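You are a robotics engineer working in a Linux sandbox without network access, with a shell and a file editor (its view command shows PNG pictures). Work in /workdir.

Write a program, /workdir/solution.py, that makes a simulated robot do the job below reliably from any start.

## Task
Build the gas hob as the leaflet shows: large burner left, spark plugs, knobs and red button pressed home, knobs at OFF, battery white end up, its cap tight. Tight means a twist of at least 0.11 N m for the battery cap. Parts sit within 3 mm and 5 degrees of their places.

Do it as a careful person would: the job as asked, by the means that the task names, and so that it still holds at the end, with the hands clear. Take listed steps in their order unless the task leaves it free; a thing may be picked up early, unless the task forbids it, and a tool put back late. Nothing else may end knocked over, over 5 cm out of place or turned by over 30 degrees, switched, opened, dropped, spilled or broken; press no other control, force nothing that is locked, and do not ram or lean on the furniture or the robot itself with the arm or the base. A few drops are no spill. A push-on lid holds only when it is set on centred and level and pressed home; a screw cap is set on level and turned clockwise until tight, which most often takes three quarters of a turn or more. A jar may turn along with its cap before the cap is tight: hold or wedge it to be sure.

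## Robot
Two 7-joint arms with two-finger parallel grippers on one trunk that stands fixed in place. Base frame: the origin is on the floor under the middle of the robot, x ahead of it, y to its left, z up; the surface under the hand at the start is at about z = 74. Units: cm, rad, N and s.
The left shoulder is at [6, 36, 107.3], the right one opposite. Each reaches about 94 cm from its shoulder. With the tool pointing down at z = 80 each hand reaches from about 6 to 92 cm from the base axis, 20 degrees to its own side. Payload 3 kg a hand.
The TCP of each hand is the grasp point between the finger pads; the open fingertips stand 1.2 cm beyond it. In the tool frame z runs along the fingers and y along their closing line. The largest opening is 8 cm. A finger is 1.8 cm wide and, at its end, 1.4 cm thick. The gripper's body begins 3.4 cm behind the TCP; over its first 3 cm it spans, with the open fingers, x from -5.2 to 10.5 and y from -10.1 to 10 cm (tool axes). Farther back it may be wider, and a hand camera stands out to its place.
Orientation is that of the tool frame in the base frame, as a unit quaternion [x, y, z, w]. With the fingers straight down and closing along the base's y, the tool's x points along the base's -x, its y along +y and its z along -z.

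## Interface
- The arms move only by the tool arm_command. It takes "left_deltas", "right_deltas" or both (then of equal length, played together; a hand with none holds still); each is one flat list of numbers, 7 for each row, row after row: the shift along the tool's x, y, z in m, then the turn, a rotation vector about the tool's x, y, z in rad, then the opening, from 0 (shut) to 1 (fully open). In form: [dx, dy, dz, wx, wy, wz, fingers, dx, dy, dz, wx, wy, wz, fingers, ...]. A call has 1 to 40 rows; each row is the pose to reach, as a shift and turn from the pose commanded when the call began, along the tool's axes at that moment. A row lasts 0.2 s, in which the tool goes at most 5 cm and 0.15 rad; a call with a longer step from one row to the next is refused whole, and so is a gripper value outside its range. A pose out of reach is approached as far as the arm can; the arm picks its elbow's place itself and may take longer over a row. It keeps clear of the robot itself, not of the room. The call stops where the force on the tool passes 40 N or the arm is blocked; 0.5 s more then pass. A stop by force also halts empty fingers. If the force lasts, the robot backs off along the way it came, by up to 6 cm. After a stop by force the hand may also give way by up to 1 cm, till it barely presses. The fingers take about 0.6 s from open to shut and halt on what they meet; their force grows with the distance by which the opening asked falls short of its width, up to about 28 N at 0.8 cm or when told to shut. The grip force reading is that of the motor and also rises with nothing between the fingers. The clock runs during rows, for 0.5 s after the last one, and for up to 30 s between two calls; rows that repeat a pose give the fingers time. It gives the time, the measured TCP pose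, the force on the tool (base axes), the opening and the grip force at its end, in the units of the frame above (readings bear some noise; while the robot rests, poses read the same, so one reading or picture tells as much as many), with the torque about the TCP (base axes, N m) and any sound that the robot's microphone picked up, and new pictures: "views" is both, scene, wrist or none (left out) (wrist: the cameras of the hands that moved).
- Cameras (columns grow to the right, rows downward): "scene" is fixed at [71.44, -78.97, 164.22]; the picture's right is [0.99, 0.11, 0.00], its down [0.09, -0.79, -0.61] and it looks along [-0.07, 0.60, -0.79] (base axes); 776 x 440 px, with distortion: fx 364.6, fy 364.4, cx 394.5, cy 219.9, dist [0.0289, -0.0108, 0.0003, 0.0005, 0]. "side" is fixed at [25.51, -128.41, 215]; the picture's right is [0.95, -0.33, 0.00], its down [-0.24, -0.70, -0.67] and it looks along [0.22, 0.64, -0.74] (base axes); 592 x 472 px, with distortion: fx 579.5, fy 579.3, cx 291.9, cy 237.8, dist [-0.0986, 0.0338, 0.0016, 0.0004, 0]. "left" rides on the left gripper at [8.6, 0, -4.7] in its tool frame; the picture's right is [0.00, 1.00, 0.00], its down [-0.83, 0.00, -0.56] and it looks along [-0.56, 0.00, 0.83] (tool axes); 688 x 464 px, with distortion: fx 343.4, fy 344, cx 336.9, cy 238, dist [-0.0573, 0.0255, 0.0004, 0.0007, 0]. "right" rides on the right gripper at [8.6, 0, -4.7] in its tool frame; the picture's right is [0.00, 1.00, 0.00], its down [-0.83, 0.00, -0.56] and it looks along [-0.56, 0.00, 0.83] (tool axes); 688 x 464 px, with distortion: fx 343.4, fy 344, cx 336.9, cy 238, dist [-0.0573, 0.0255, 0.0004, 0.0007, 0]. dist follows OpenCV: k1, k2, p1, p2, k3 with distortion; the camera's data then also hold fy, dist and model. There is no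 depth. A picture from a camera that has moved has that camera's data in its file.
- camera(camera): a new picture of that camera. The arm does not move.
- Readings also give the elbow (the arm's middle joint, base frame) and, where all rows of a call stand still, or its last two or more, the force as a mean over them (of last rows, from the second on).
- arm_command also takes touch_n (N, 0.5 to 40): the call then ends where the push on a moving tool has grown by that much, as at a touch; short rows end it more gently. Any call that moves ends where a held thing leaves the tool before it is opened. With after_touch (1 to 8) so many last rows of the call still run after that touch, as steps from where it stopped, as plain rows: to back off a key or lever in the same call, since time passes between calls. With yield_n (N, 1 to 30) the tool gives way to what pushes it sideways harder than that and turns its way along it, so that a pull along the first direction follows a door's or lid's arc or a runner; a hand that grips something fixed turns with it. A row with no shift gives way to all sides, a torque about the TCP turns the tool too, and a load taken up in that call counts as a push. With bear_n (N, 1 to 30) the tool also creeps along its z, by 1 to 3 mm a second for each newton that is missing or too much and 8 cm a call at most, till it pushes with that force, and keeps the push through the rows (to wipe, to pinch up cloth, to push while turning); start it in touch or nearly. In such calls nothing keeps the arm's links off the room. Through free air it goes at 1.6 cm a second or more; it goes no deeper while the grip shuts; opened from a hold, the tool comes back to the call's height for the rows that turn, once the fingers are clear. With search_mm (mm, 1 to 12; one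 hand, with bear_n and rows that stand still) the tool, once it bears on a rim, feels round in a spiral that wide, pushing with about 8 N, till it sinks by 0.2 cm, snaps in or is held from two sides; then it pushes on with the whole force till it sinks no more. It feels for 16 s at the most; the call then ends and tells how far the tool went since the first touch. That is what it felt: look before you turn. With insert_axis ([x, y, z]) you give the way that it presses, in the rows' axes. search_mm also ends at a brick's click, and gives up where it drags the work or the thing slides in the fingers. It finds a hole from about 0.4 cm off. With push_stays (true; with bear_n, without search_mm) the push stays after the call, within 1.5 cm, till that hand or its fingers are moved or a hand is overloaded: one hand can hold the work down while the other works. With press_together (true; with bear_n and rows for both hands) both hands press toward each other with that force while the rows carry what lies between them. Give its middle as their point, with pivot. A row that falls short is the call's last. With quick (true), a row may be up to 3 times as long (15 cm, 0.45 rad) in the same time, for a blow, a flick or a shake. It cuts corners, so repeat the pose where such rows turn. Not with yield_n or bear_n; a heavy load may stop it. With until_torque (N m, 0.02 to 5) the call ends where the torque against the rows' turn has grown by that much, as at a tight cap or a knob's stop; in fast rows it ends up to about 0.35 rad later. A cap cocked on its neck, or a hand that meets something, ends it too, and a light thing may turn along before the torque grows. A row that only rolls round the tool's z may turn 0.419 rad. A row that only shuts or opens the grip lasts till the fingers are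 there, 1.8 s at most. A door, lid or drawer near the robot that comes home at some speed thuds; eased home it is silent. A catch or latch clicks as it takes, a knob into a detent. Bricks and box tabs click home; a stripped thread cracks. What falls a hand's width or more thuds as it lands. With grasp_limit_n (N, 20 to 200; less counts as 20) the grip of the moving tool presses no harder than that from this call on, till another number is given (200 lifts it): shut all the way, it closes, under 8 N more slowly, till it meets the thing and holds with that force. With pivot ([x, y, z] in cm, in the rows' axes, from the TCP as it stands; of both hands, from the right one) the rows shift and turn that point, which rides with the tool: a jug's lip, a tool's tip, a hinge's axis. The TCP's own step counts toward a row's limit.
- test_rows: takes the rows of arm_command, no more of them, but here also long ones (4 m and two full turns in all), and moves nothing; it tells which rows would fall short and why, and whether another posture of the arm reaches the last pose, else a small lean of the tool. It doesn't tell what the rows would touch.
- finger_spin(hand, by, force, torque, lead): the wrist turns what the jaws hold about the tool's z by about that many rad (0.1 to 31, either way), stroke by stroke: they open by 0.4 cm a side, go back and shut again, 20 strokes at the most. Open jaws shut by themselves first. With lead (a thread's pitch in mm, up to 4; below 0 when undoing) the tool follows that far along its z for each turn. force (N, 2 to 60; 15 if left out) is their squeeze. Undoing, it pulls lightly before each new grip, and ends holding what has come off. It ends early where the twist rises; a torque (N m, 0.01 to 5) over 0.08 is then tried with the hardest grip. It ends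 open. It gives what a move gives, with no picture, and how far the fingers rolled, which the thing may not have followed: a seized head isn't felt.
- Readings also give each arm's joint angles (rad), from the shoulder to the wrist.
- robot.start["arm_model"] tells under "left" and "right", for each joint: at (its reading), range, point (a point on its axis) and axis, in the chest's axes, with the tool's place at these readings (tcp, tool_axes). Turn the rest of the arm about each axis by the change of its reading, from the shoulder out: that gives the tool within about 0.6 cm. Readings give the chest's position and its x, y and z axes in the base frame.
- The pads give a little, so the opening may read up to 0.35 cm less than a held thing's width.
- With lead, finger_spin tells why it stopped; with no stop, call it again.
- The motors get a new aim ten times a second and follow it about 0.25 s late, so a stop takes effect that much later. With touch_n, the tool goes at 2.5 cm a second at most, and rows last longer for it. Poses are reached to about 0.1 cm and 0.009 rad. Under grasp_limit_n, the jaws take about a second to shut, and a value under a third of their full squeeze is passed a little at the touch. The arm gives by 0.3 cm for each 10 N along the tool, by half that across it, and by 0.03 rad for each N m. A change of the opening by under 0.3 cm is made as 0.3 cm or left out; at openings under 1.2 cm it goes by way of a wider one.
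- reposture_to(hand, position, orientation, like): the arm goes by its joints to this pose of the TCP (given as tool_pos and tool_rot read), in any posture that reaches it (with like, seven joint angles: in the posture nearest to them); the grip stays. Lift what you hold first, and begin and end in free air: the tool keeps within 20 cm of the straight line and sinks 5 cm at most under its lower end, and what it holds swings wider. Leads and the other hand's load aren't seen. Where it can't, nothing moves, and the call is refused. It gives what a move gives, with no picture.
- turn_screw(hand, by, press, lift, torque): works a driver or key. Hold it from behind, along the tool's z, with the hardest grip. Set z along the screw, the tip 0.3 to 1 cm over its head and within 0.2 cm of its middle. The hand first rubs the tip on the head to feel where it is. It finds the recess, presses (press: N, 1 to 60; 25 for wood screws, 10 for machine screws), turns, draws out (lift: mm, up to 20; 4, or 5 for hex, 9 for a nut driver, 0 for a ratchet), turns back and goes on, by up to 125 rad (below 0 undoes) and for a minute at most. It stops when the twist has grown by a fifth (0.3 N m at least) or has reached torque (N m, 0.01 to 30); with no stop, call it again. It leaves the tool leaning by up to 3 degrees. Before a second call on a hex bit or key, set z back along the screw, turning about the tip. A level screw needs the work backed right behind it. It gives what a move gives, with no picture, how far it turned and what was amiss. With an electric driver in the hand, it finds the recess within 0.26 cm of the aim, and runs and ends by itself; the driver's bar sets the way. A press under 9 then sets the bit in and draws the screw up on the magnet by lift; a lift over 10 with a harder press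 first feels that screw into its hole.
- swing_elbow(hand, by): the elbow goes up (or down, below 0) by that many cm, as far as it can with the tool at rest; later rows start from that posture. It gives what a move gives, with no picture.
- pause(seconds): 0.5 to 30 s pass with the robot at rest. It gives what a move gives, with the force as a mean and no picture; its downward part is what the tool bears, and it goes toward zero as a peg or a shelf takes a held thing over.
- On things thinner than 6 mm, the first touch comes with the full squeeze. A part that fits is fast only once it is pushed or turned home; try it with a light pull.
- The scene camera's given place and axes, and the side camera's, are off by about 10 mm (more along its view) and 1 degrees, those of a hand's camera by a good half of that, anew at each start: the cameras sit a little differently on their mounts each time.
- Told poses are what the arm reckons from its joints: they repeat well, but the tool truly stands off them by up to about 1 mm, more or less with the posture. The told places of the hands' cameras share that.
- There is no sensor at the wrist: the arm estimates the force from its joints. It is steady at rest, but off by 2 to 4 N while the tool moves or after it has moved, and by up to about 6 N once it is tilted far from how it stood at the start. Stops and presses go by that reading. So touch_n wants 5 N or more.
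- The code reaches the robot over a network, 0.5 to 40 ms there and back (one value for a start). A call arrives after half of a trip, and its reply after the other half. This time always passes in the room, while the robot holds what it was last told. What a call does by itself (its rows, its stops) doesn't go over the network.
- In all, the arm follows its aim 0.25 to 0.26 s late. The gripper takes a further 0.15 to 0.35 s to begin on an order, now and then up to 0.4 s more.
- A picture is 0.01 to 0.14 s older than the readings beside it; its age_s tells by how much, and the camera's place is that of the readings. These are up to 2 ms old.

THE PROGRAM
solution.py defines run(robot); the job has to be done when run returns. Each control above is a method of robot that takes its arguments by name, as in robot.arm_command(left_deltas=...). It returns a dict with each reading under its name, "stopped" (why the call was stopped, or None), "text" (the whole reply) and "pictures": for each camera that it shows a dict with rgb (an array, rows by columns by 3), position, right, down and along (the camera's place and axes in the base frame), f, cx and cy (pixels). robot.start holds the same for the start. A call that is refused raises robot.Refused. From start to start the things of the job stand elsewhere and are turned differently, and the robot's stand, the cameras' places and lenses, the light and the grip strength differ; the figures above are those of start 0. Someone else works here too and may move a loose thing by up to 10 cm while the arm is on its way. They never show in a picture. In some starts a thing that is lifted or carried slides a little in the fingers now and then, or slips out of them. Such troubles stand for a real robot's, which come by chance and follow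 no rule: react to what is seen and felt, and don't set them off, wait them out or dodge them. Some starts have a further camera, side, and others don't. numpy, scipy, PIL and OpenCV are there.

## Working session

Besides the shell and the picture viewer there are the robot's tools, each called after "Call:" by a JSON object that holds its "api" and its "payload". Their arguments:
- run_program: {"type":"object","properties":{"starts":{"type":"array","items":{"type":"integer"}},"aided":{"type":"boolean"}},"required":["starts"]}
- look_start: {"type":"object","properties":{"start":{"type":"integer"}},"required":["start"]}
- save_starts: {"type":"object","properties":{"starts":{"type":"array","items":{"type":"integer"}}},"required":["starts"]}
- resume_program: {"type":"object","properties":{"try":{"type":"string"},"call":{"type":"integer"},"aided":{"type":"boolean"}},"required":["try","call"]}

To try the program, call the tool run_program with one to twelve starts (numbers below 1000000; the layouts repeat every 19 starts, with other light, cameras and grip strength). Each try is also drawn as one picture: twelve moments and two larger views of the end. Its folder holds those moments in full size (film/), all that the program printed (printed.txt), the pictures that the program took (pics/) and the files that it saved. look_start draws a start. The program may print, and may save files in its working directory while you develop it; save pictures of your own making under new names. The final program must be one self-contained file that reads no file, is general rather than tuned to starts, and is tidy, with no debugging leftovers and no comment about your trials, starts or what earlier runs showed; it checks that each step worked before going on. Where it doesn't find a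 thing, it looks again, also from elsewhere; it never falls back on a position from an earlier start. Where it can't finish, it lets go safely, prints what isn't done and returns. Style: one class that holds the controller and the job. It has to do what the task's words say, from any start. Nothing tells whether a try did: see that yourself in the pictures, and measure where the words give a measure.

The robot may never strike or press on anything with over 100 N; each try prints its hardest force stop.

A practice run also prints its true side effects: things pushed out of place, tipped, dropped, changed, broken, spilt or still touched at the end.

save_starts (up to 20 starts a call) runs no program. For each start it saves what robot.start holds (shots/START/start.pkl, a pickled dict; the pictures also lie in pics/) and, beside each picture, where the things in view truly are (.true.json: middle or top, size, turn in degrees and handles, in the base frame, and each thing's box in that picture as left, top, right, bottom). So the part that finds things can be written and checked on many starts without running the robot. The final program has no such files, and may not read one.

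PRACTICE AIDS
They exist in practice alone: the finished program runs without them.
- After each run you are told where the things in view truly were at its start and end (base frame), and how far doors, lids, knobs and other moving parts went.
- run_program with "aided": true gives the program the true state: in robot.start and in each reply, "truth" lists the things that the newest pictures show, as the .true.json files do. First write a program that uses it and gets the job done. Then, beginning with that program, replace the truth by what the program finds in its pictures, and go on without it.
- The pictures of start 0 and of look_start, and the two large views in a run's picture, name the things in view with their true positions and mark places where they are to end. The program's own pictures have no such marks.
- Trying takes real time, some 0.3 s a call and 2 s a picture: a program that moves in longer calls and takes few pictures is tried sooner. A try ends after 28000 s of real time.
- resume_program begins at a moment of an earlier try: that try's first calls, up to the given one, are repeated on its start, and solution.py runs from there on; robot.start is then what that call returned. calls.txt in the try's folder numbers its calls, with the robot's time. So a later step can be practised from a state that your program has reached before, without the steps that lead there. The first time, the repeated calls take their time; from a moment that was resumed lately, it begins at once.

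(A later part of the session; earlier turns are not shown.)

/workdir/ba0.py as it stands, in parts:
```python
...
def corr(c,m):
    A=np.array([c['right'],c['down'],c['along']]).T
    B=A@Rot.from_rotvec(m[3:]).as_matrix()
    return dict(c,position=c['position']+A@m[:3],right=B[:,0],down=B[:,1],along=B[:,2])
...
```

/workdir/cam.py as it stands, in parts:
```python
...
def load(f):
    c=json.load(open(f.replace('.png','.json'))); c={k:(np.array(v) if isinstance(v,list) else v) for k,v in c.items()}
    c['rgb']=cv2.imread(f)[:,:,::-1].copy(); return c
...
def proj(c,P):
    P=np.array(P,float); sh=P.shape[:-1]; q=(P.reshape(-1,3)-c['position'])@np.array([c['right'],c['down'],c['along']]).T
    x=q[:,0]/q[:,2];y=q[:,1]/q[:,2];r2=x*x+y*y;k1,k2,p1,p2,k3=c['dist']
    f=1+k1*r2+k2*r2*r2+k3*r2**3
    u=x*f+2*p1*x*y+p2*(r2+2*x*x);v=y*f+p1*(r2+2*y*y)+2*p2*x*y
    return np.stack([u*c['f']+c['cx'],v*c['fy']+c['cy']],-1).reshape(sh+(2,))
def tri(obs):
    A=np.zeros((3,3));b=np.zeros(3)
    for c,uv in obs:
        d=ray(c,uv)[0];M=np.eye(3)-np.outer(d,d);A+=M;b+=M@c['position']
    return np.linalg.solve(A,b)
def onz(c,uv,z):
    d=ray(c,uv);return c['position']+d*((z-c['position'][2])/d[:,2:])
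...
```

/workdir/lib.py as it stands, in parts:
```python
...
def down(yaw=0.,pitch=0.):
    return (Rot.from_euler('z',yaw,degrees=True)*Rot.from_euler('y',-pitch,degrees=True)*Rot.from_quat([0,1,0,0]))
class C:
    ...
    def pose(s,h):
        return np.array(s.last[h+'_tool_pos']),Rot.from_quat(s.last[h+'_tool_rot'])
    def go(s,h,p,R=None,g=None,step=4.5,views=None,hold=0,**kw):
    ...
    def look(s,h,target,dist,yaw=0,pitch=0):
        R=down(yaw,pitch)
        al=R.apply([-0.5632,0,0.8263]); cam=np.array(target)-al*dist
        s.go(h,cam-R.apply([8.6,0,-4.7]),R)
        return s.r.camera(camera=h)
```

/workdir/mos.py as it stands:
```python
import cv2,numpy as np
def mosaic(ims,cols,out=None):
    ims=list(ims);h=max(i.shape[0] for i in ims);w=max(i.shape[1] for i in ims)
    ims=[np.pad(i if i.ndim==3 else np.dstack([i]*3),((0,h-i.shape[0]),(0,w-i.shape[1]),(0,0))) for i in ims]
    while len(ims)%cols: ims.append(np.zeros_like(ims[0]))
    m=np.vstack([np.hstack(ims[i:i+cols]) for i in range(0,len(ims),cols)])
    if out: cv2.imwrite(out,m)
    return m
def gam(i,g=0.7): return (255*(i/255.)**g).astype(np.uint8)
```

```bash
cd /workdir
python3 -c "
from ba0 import *
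M,c0,yaw=pickle.load(open('cal4.pkl','rb'))
L=lambda n,h:corr(load(f'runs/003_start4/pics/{n:03d}_{h}.png'),M[h])
f=lambda x,y:(687-(x%360+170),463-(y%340+60))
print('cap',onz(L(51,'right'),f(281,877),76.4),onz(L(51,'right'),f(273,887),75.6))
print('btn',tri([(L(69,'left'),f(91,1221)),(L(62,'left'),f(1042,817))]))
print('plug',onz(L(34,'right'),f(1179,113),77.7),onz(L(34,'right'),f(1360,111),77.7))
print('batt',onz(L(36,'right'),f(1610,129),79.05))
print('bowl',onz(L(44,'right'),f(884,485),74.1),onz(L(44,'right'),f(803,483),74.1))
for s in range(19):
    st=pickle.load(open(f'shots/{s}/start.pkl','rb'))
    for h in ('left','right'):
        c=st['pictures'][h];R=Rot.from_quat(st[h+'_tool_rot'])
        if s%6==1:print(s,R.inv().apply(c['position']-st[h+'_tool_pos']).round(2),R.inv().apply(c['along']).round(3),c['f'],c['cx'],c['cy'],c['dist'])
"

```

```text
cap [[ 37.65059565 -44.20729413  76.4       ]] [[ 37.58877582 -44.1048429   75.6       ]]
btn [52.69902537 31.86682152 74.83340933]
plug [[40.88370769 -6.82500251 77.7       ]] [[ 41.14162646 -14.02300556  77.7       ]]
batt [[ 35.40334775 -17.35128319  79.05      ]]
bowl [[ 47.84444871 -44.56228663  74.1       ]] [[ 47.87653992 -40.83024683  74.1       ]]
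1 [ 8.52  0.01 -4.81] [-0.562 -0.001  0.827] 343.4 336.9 238.0 [-0.0573  0.0255  0.0004  0.0007  0.    ]
1 [ 8.62  0.02 -4.72] [-0.562 -0.     0.827] 343.4 336.9 238.0 [-0.0573  0.0255  0.0004  0.0007  0.    ]
7 [ 8.64  0.08 -4.78] [-0.562 -0.001  0.827] 343.4 336.9 238.0 [-0.0573  0.0255  0.0004  0.0007  0.    ]
7 [ 8.54 -0.01 -4.73] [-0.562  0.     0.828] 343.4 336.9 238.0 [-0.0573  0.0255  0.0004  0.0007  0.    ]
13 [ 8.58  0.05 -4.73] [-0.562 -0.001  0.827] 343.4 336.9 238.0 [-0.0573  0.0255  0.0004  0.0007  0.    ]
13 [ 8.56 -0.02 -4.71] [-0.563  0.001  0.827] 343.4 336.9 238.0 [-0.0573  0.0255  0.0004  0.0007  0.    ]
```

```bash
cd /workdir; cat > solution.py <<'E'
exec(open('/workdir/lib.py').read())
def run(robot):
    c=C(robot)
    S={'left':1,'right':-1}
    def show(name,h,xy,z,yaw,w,other=True):
        o='left' if h=='right' else 'right';s=S[h]
        c.go(h,[*xy,92],down(yaw),g=min(1,(w+1.6)/8))
        c.go(h,[*xy,z+1.5]);c.go(h,[*xy,z],hold=1)
        r=c.go(h,[*xy,z],g=0,hold=6)
        print(name,r[h+'_opening'],r[h+'_gripper_force'],r[h+'_ft_force'],r['stopped'])
        c.go(h,[*xy,100])
        r=c.go(h,[45,s*8,100],down(-90*s),hold=1,views='wrist')
        print(name,r[h+'_opening'],r[h+'_gripper_force'],r[h+'_ft_force'],r['stopped'])
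        pics=[r]
        pics.append(c.look(o,[45,s*8,99.5],16,90*s,55.7))
        a=c.last
        c.go(h,[45,s*8,100],Rot.from_euler('x',-50*s,degrees=True)*down(-90*s),hold=1)
        pics.append(robot.camera(camera=o))
        pickle.dump((h,o,pics,a,c.last),open(name+'.pkl','wb'))
        c.go(h,[45,s*8,100],down(-90*s))
        c.go(h,[*xy,100],down(yaw))
        c.go(h,[*xy,z+1.5]);c.go(h,[*xy,z+.05]);c.go(h,[*xy,z+.05],g=min(1,(w+1.6)/8),hold=4)
        c.go(h,[*xy,95])
    c.go('right',[45,-22,108],down(90))
    c.look('right',[45,8,99.5],16,90,55.7) if 0 else None
    show('sbase','left',[50.5,38.8],75.6,0,4.1)
    show('scap','left',[62.7,35.9],75.3,0,4.6)
    show('lring','left',[71.5,42.6],75.3,0,5.5)
    show('bezel','left',[38.3,39.3],75.3,0,4)
    show('button','left',[52.7,31.87],75.4,0,2)
    show('knob','left',[40.9,6.5],76.6,84-180,1.5)
    c.go('right',[45,-35,108],down(0),g=1)
    c.go('left',[45,22,108],down(-90),g=1)
    show('lbase','right',[59.1,-59.4],75.6,0,5.2)
    show('lcap','right',[48.5,-63.7],75.3,0,5.8)
    show('sring','right',[67.6,-59.0],75.3,0,4.3)
    show('bcap','right',[37.6,-44.15],75.5,0,3)
    show('batt','right',[35.5,-17.3],79.2,0,1.4)
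    show('plug','right',[40.9,-6.75],77.8,0,.7)
    c.go('left',[45,35,108],down(0))
    c.go('right',[45,-35,100],down(0),g=1)
    for t,d,yaw,pitch in (([47.8,-44.6,74.7],16,0,25),([47.8,-44.6,74.7],16,0,-30),([47.8,-44.6,74.7],16,-90,25),([66.4,-40.9,77],21,-9,25),([66.4,-40.9,77],21,81,25),([66.4,-40.9,77],21,36,0),([50,-9.5,81],16,0,35),([50,-18,81],13,0,25),([59,-18,81],14,-90,25),([59,-18,81],13,60,25),([59,-18,81],13,0,-33),([48.5,-9.7,81],13,0,-33),([48.5,-18.5,81],13,0,-33)):
        p,R=c.pose('right');c.go('right',[p[0],p[1],98])
        c.look('right',t,d,yaw,pitch);print(c.last['stopped'])
E
```

```text
(no output)
```

Call:
{"api": "run_program", "payload": {"starts": [4]}}

```text
start 4: the program ran to its end; ended at 360 s after 236 calls; force stops 10, the hardest at 56 N; side effects: none; picture: runs/005_start4/film.png
truly, at the start (base frame, cm): gas hob middle [57.1, -9.5, 78.2], turned -88.0 degrees; drip bowl middle [44.9, 20.2, 74.7], turned -18.0 degrees; large burner base middle [59.1, -59.4, 75.2], turned -25.0 degrees; large flame ring middle [71.5, 42.6, 74.5], turned -78.0 degrees; large burner cap middle [48.5, -63.7, 74.6], turned -33.0 degrees; pan support middle [63.2, 19.7, 76.7], turned -77.0 degrees; knob bezel middle [38.3, 39.3, 74.4], turned 172.0 degrees; drip bowl middle [47.8, -44.6, 74.7], turned -1.0 degrees; small burner base middle [50.5, 38.8, 75.2], turned -126.0 degrees; small flame ring middle [67.6, -59.0, 74.5], turned 133.0 degrees; small burner cap middle [62.7, 35.9, 74.6], turned 86.0 degrees; pan support middle [66.4, -40.9, 76.7], turned 171.0 degrees; knob bezel middle [46.3, -33.9, 74.4], turned -25.0 degrees; igniter battery middle [35.6, -17.3, 76.5], turned 113.0 degrees; spark plug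 middle [40.9, -6.7, 76.1], turned -88.0 degrees; hob knob middle [40.9, 6.5, 75.2], turned -6.0 degrees
truly, at the end (base frame, cm): gas hob middle [57.1, -9.5, 78.2], turned -88.0 degrees; drip bowl middle [44.9, 20.2, 74.7], turned -18.0 degrees; large burner base middle [59.1, -59.4, 75.2], turned -29.0 degrees; large flame ring middle [71.5, 42.6, 74.5], turned -78.0 degrees; large burner cap middle [48.4, -63.7, 74.6], turned -33.0 degrees; pan support middle [63.2, 19.5, 76.7], turned -77.0 degrees; knob bezel middle [38.2, 39.3, 74.4], turned 172.0 degrees; drip bowl middle [47.8, -44.6, 74.7], turned -1.0 degrees; small burner base middle [50.4, 38.9, 75.2], turned -120.0 degrees; small flame ring middle [67.7, -59.0, 74.5], turned 134.0 degrees; small burner cap middle [62.6, 35.9, 74.6], turned 86.0 degrees; pan support middle [66.4, -40.9, 76.7], turned 171.0 degrees; knob bezel middle [46.3, -33.9, 74.4], turned -25.0 degrees; igniter battery middle [35.6, -17.2, 76.5], turned 113.0 degrees; spark plug middle [39.6, -6.7, 75.9], turned -86.0 degrees; hob knob middle [40.9, 6.5, 75.2], turned -6.0 degrees
sbase 4.06 26.8 [-1.4, -0.3, 0.6] None
sbase 4.06 26.7 [-1.8, 0.3, -1.2] None
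scap 4.51 27.5 [-1.7, 2.5, 7.0] None
scap 4.51 27.1 [-0.3, -1.5, 0.3] None
lring 5.54 27.2 [-0.1, -0.9, 0.2] None
lring 5.54 26.7 [-2.9, -0.4, -2.5] None
bezel 4.0 27.2 [-0.9, 0.4, -0.1] None
bezel 4.0 27.0 [-2.1, -0.1, -0.5] None
button 1.98 27.4 [-2.2, 0.0, 0.4] None
button 1.98 27.0 [-2.7, -0.3, 0.3] None
knob 0.0 21.1 [1.5, -0.4, 1.0] None
knob 0.0 21.0 [-1.0, 1.3, 1.0] None
lbase 5.25 26.7 [1.2, -0.4, -0.3] None
lbase 5.25 26.7 [0.5, 0.2, -0.5] None
lcap 5.66 26.8 [1.2, -0.9, -1.4] None
lcap 5.66 26.4 [0.7, -1.6, -0.7] None
sring 4.29 27.1 [1.6, 0.8, 0.2] None
sring 4.29 27.4 [0.3, -1.2, -0.5] None
bcap 2.91 26.6 [-0.1, -0.3, 1.5] None
bcap 2.91 26.7 [0.7, -0.6, -0.4] None
batt 1.28 27.2 [1.3, -0.6, 1.5] None
batt 1.28 27.2 [1.2, -1.2, -0.3] None
plug 0.58 26.9 [0.8, 0.3, -0.4] None
plug 0.58 26.6 [1.3, 1.0, -1.2] None
None
None
None
None
None
None
None
None
None
None
None
None
None
```

```bash
cd /workdir; cat > side.py <<'E'
from ba0 import *
from mos import *
M,c0,yaw=pickle.load(open('cal4.pkl','rb'))
def plane(c,O,a,b,half=3.2,px=0.016):
    n=int(2*half/px);t=(np.arange(n)-n/2+.5)*px
    j,i=np.meshgrid(t,-t)
    uv=proj(c,O+j[...,None]*a+i[...,None]*b).astype(np.float32)
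    return gam(cv2.remap(c['rgb'],uv[...,0],uv[...,1],cv2.INTER_CUBIC)[...,::-1],.6).copy()
def ticks(im,half,px):
    for k in np.arange(-6,6.01,.5):
        q=int(round((k+half)/px));L=12 if k%1==0 else 5
        cv2.line(im,(q,0),(q,L),(0,0,255));cv2.line(im,(0,q),(L,q),(0,0,255));cv2.line(im,(q,im.shape[0]),(q,im.shape[0]-L),(0,0,255));cv2.line(im,(im.shape[1],q),(im.shape[1]-L,q),(0,0,255))
    return im
if __name__=='__main__':
    A=[];B=[];D=[]
    for n in 'sbase lbase scap lcap lring sring bezel button bcap batt plug'.split():
        h,o,pics,a,b=pickle.load(open(f'runs/005_start4/{n}.pkl','rb'))
        c=corr(pics[1]['pictures'][o],M[o]);O=np.array(a[h+'_tool_pos'])
        A.append(ticks(plane(c,O-[0,0,1],np.array([1,0,0]),np.array([0,0,1])),3.2,.016))
        c=corr(pics[2]['pictures'][o],M[o]);O=np.array(b[h+'_tool_pos'])
        B.append(plane(c,O-[0,0,1],np.array([1,0,0]),np.array([0,0,1]),3.2,.02))
        D.append(gam(pics[0]['pictures'][h]['rgb'][250:,170:530,::-1][::-1,::-1]))
    mosaic(A,4,'v/a.png');mosaic(B,6,'v/b.png');mosaic(D,4,'v/c.png')
E
python3 side.py; grep -n -i stop runs/005_start4/calls.txt | head -20
```

```text
(no output)
```

View /workdir/v/a.png

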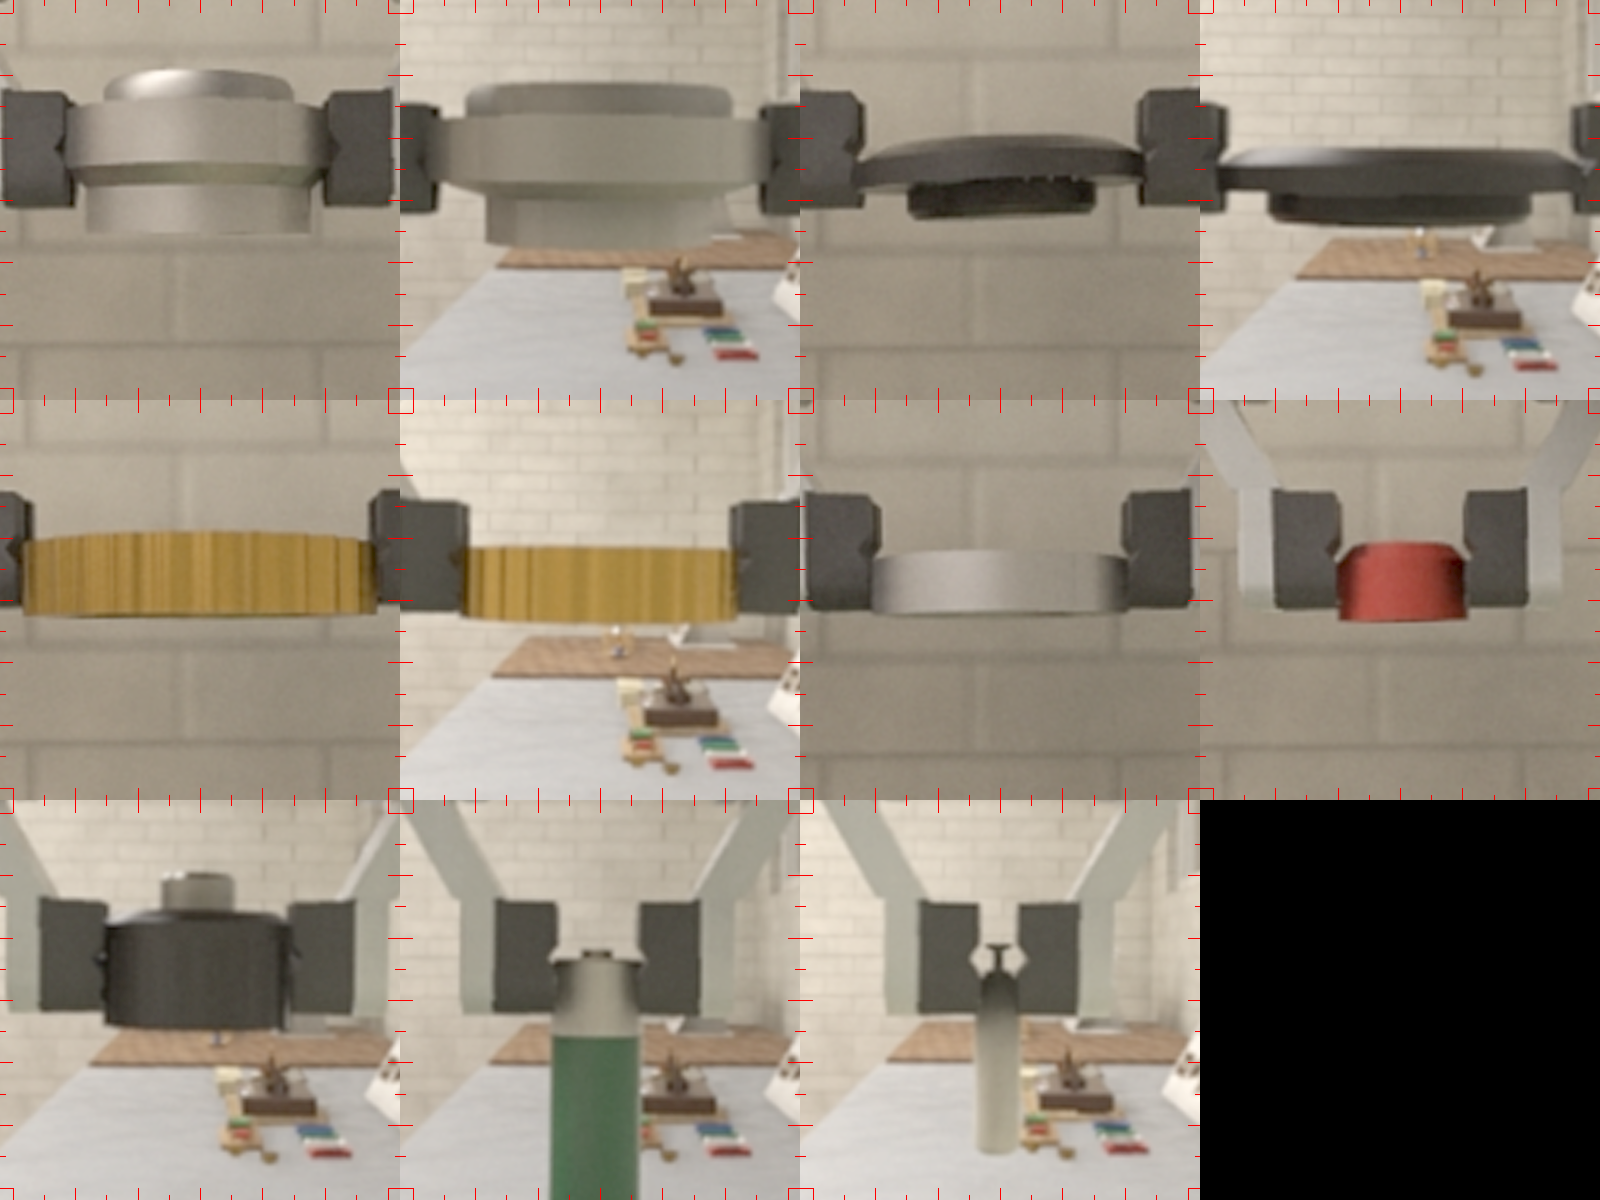

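View /workdir/v/b.png

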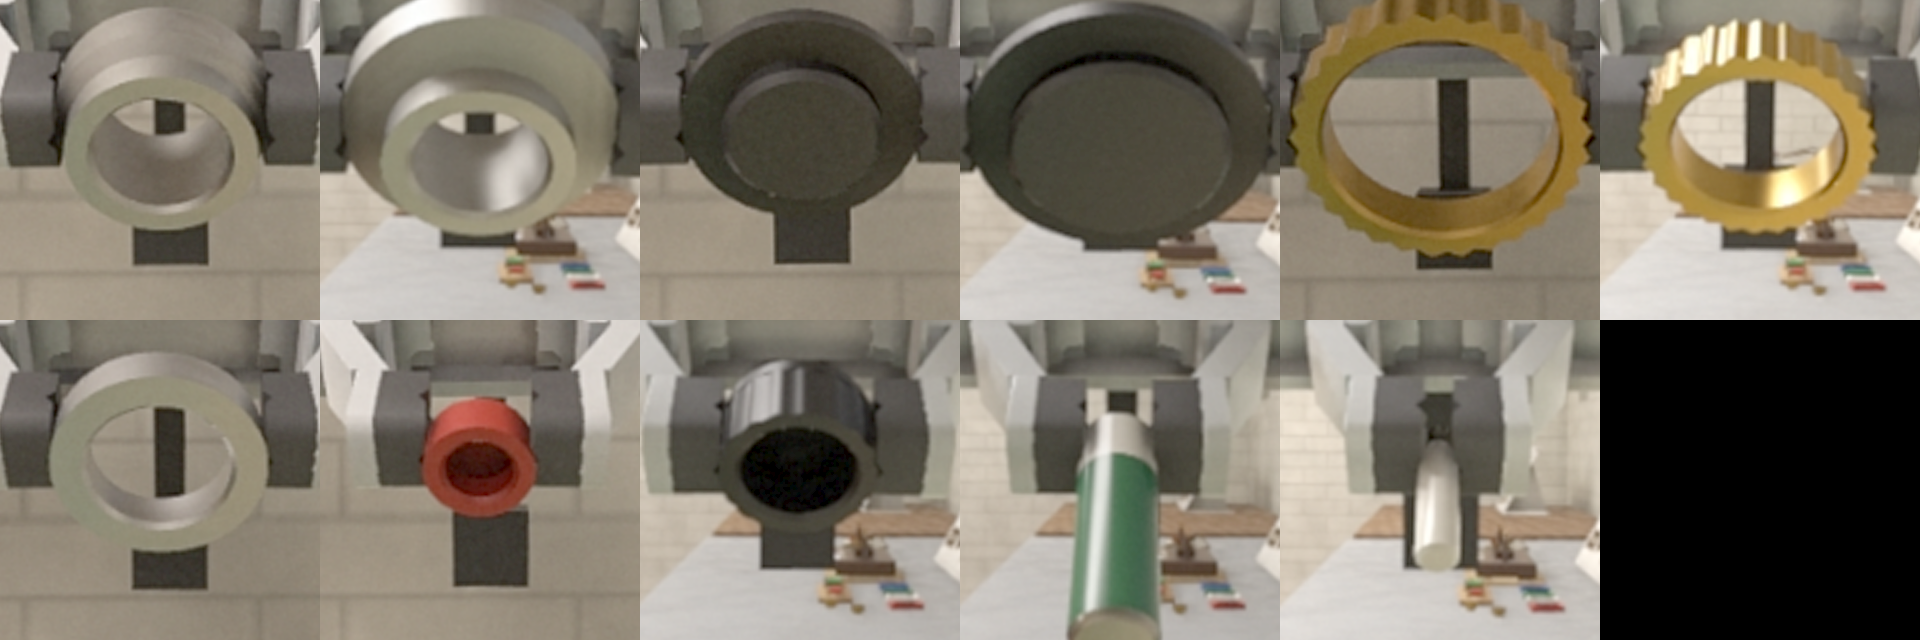

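View /workdir/v/c.png

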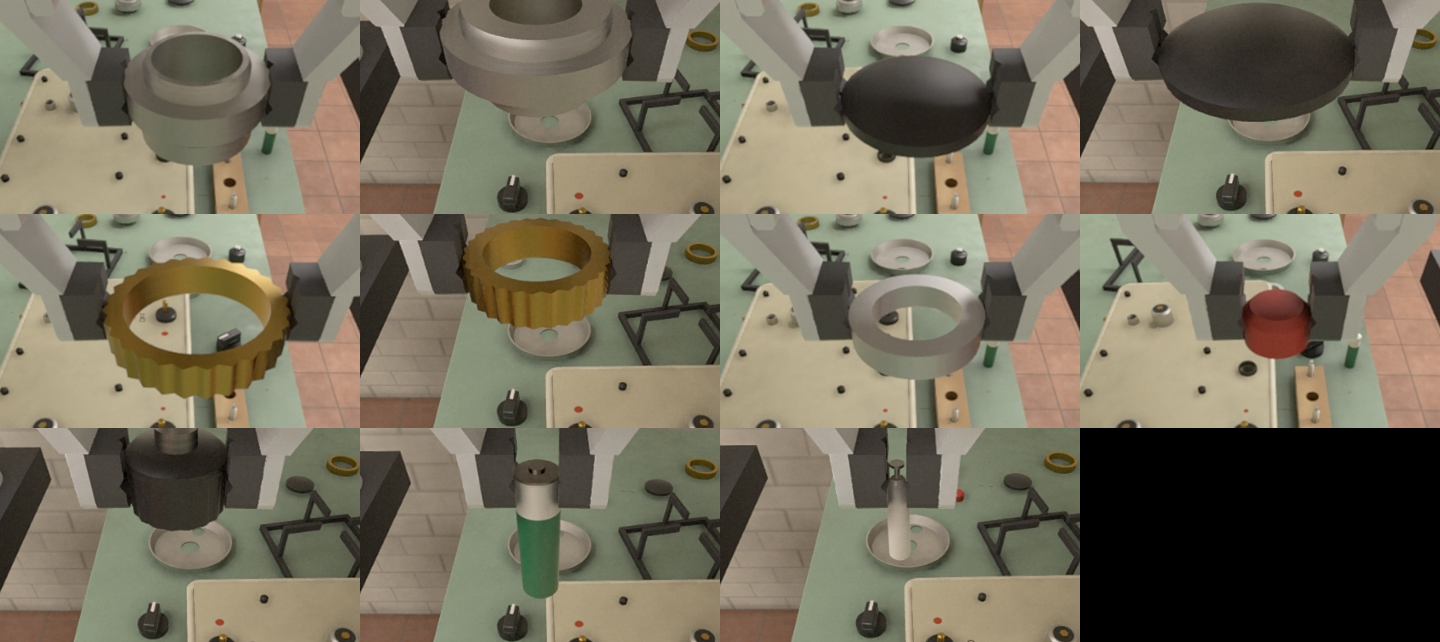

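```bash
cd /workdir
python3 -c "
from mos import *
import glob
fs=sorted(f for f in glob.glob('runs/005_start4/pics/*.png') if '000_' not in f)[-13:]
print([f[-13:] for f in fs])
ims=[gam(cv2.imread(f)[::-1,::-1]) for f in fs]
mosaic([i[60:400,130:570] for i in ims[:6]],3,'v/a.png')
mosaic([cv2.resize(i,None,fx=2.4,fy=2.4,interpolation=cv2.INTER_CUBIC) for i in [ims[6][130:300,290:500]]+[i[130:300,245:455] for i in ims[7:]]],4,'v/b.png')
"
```

```text
['236_right.png', '239_right.png', '242_right.png', '246_right.png', '249_right.png', '252_right.png', '255_right.png', '258_right.png', '262_right.png', '265_right.png', '268_right.png', '271_right.png', '274_right.png']
```

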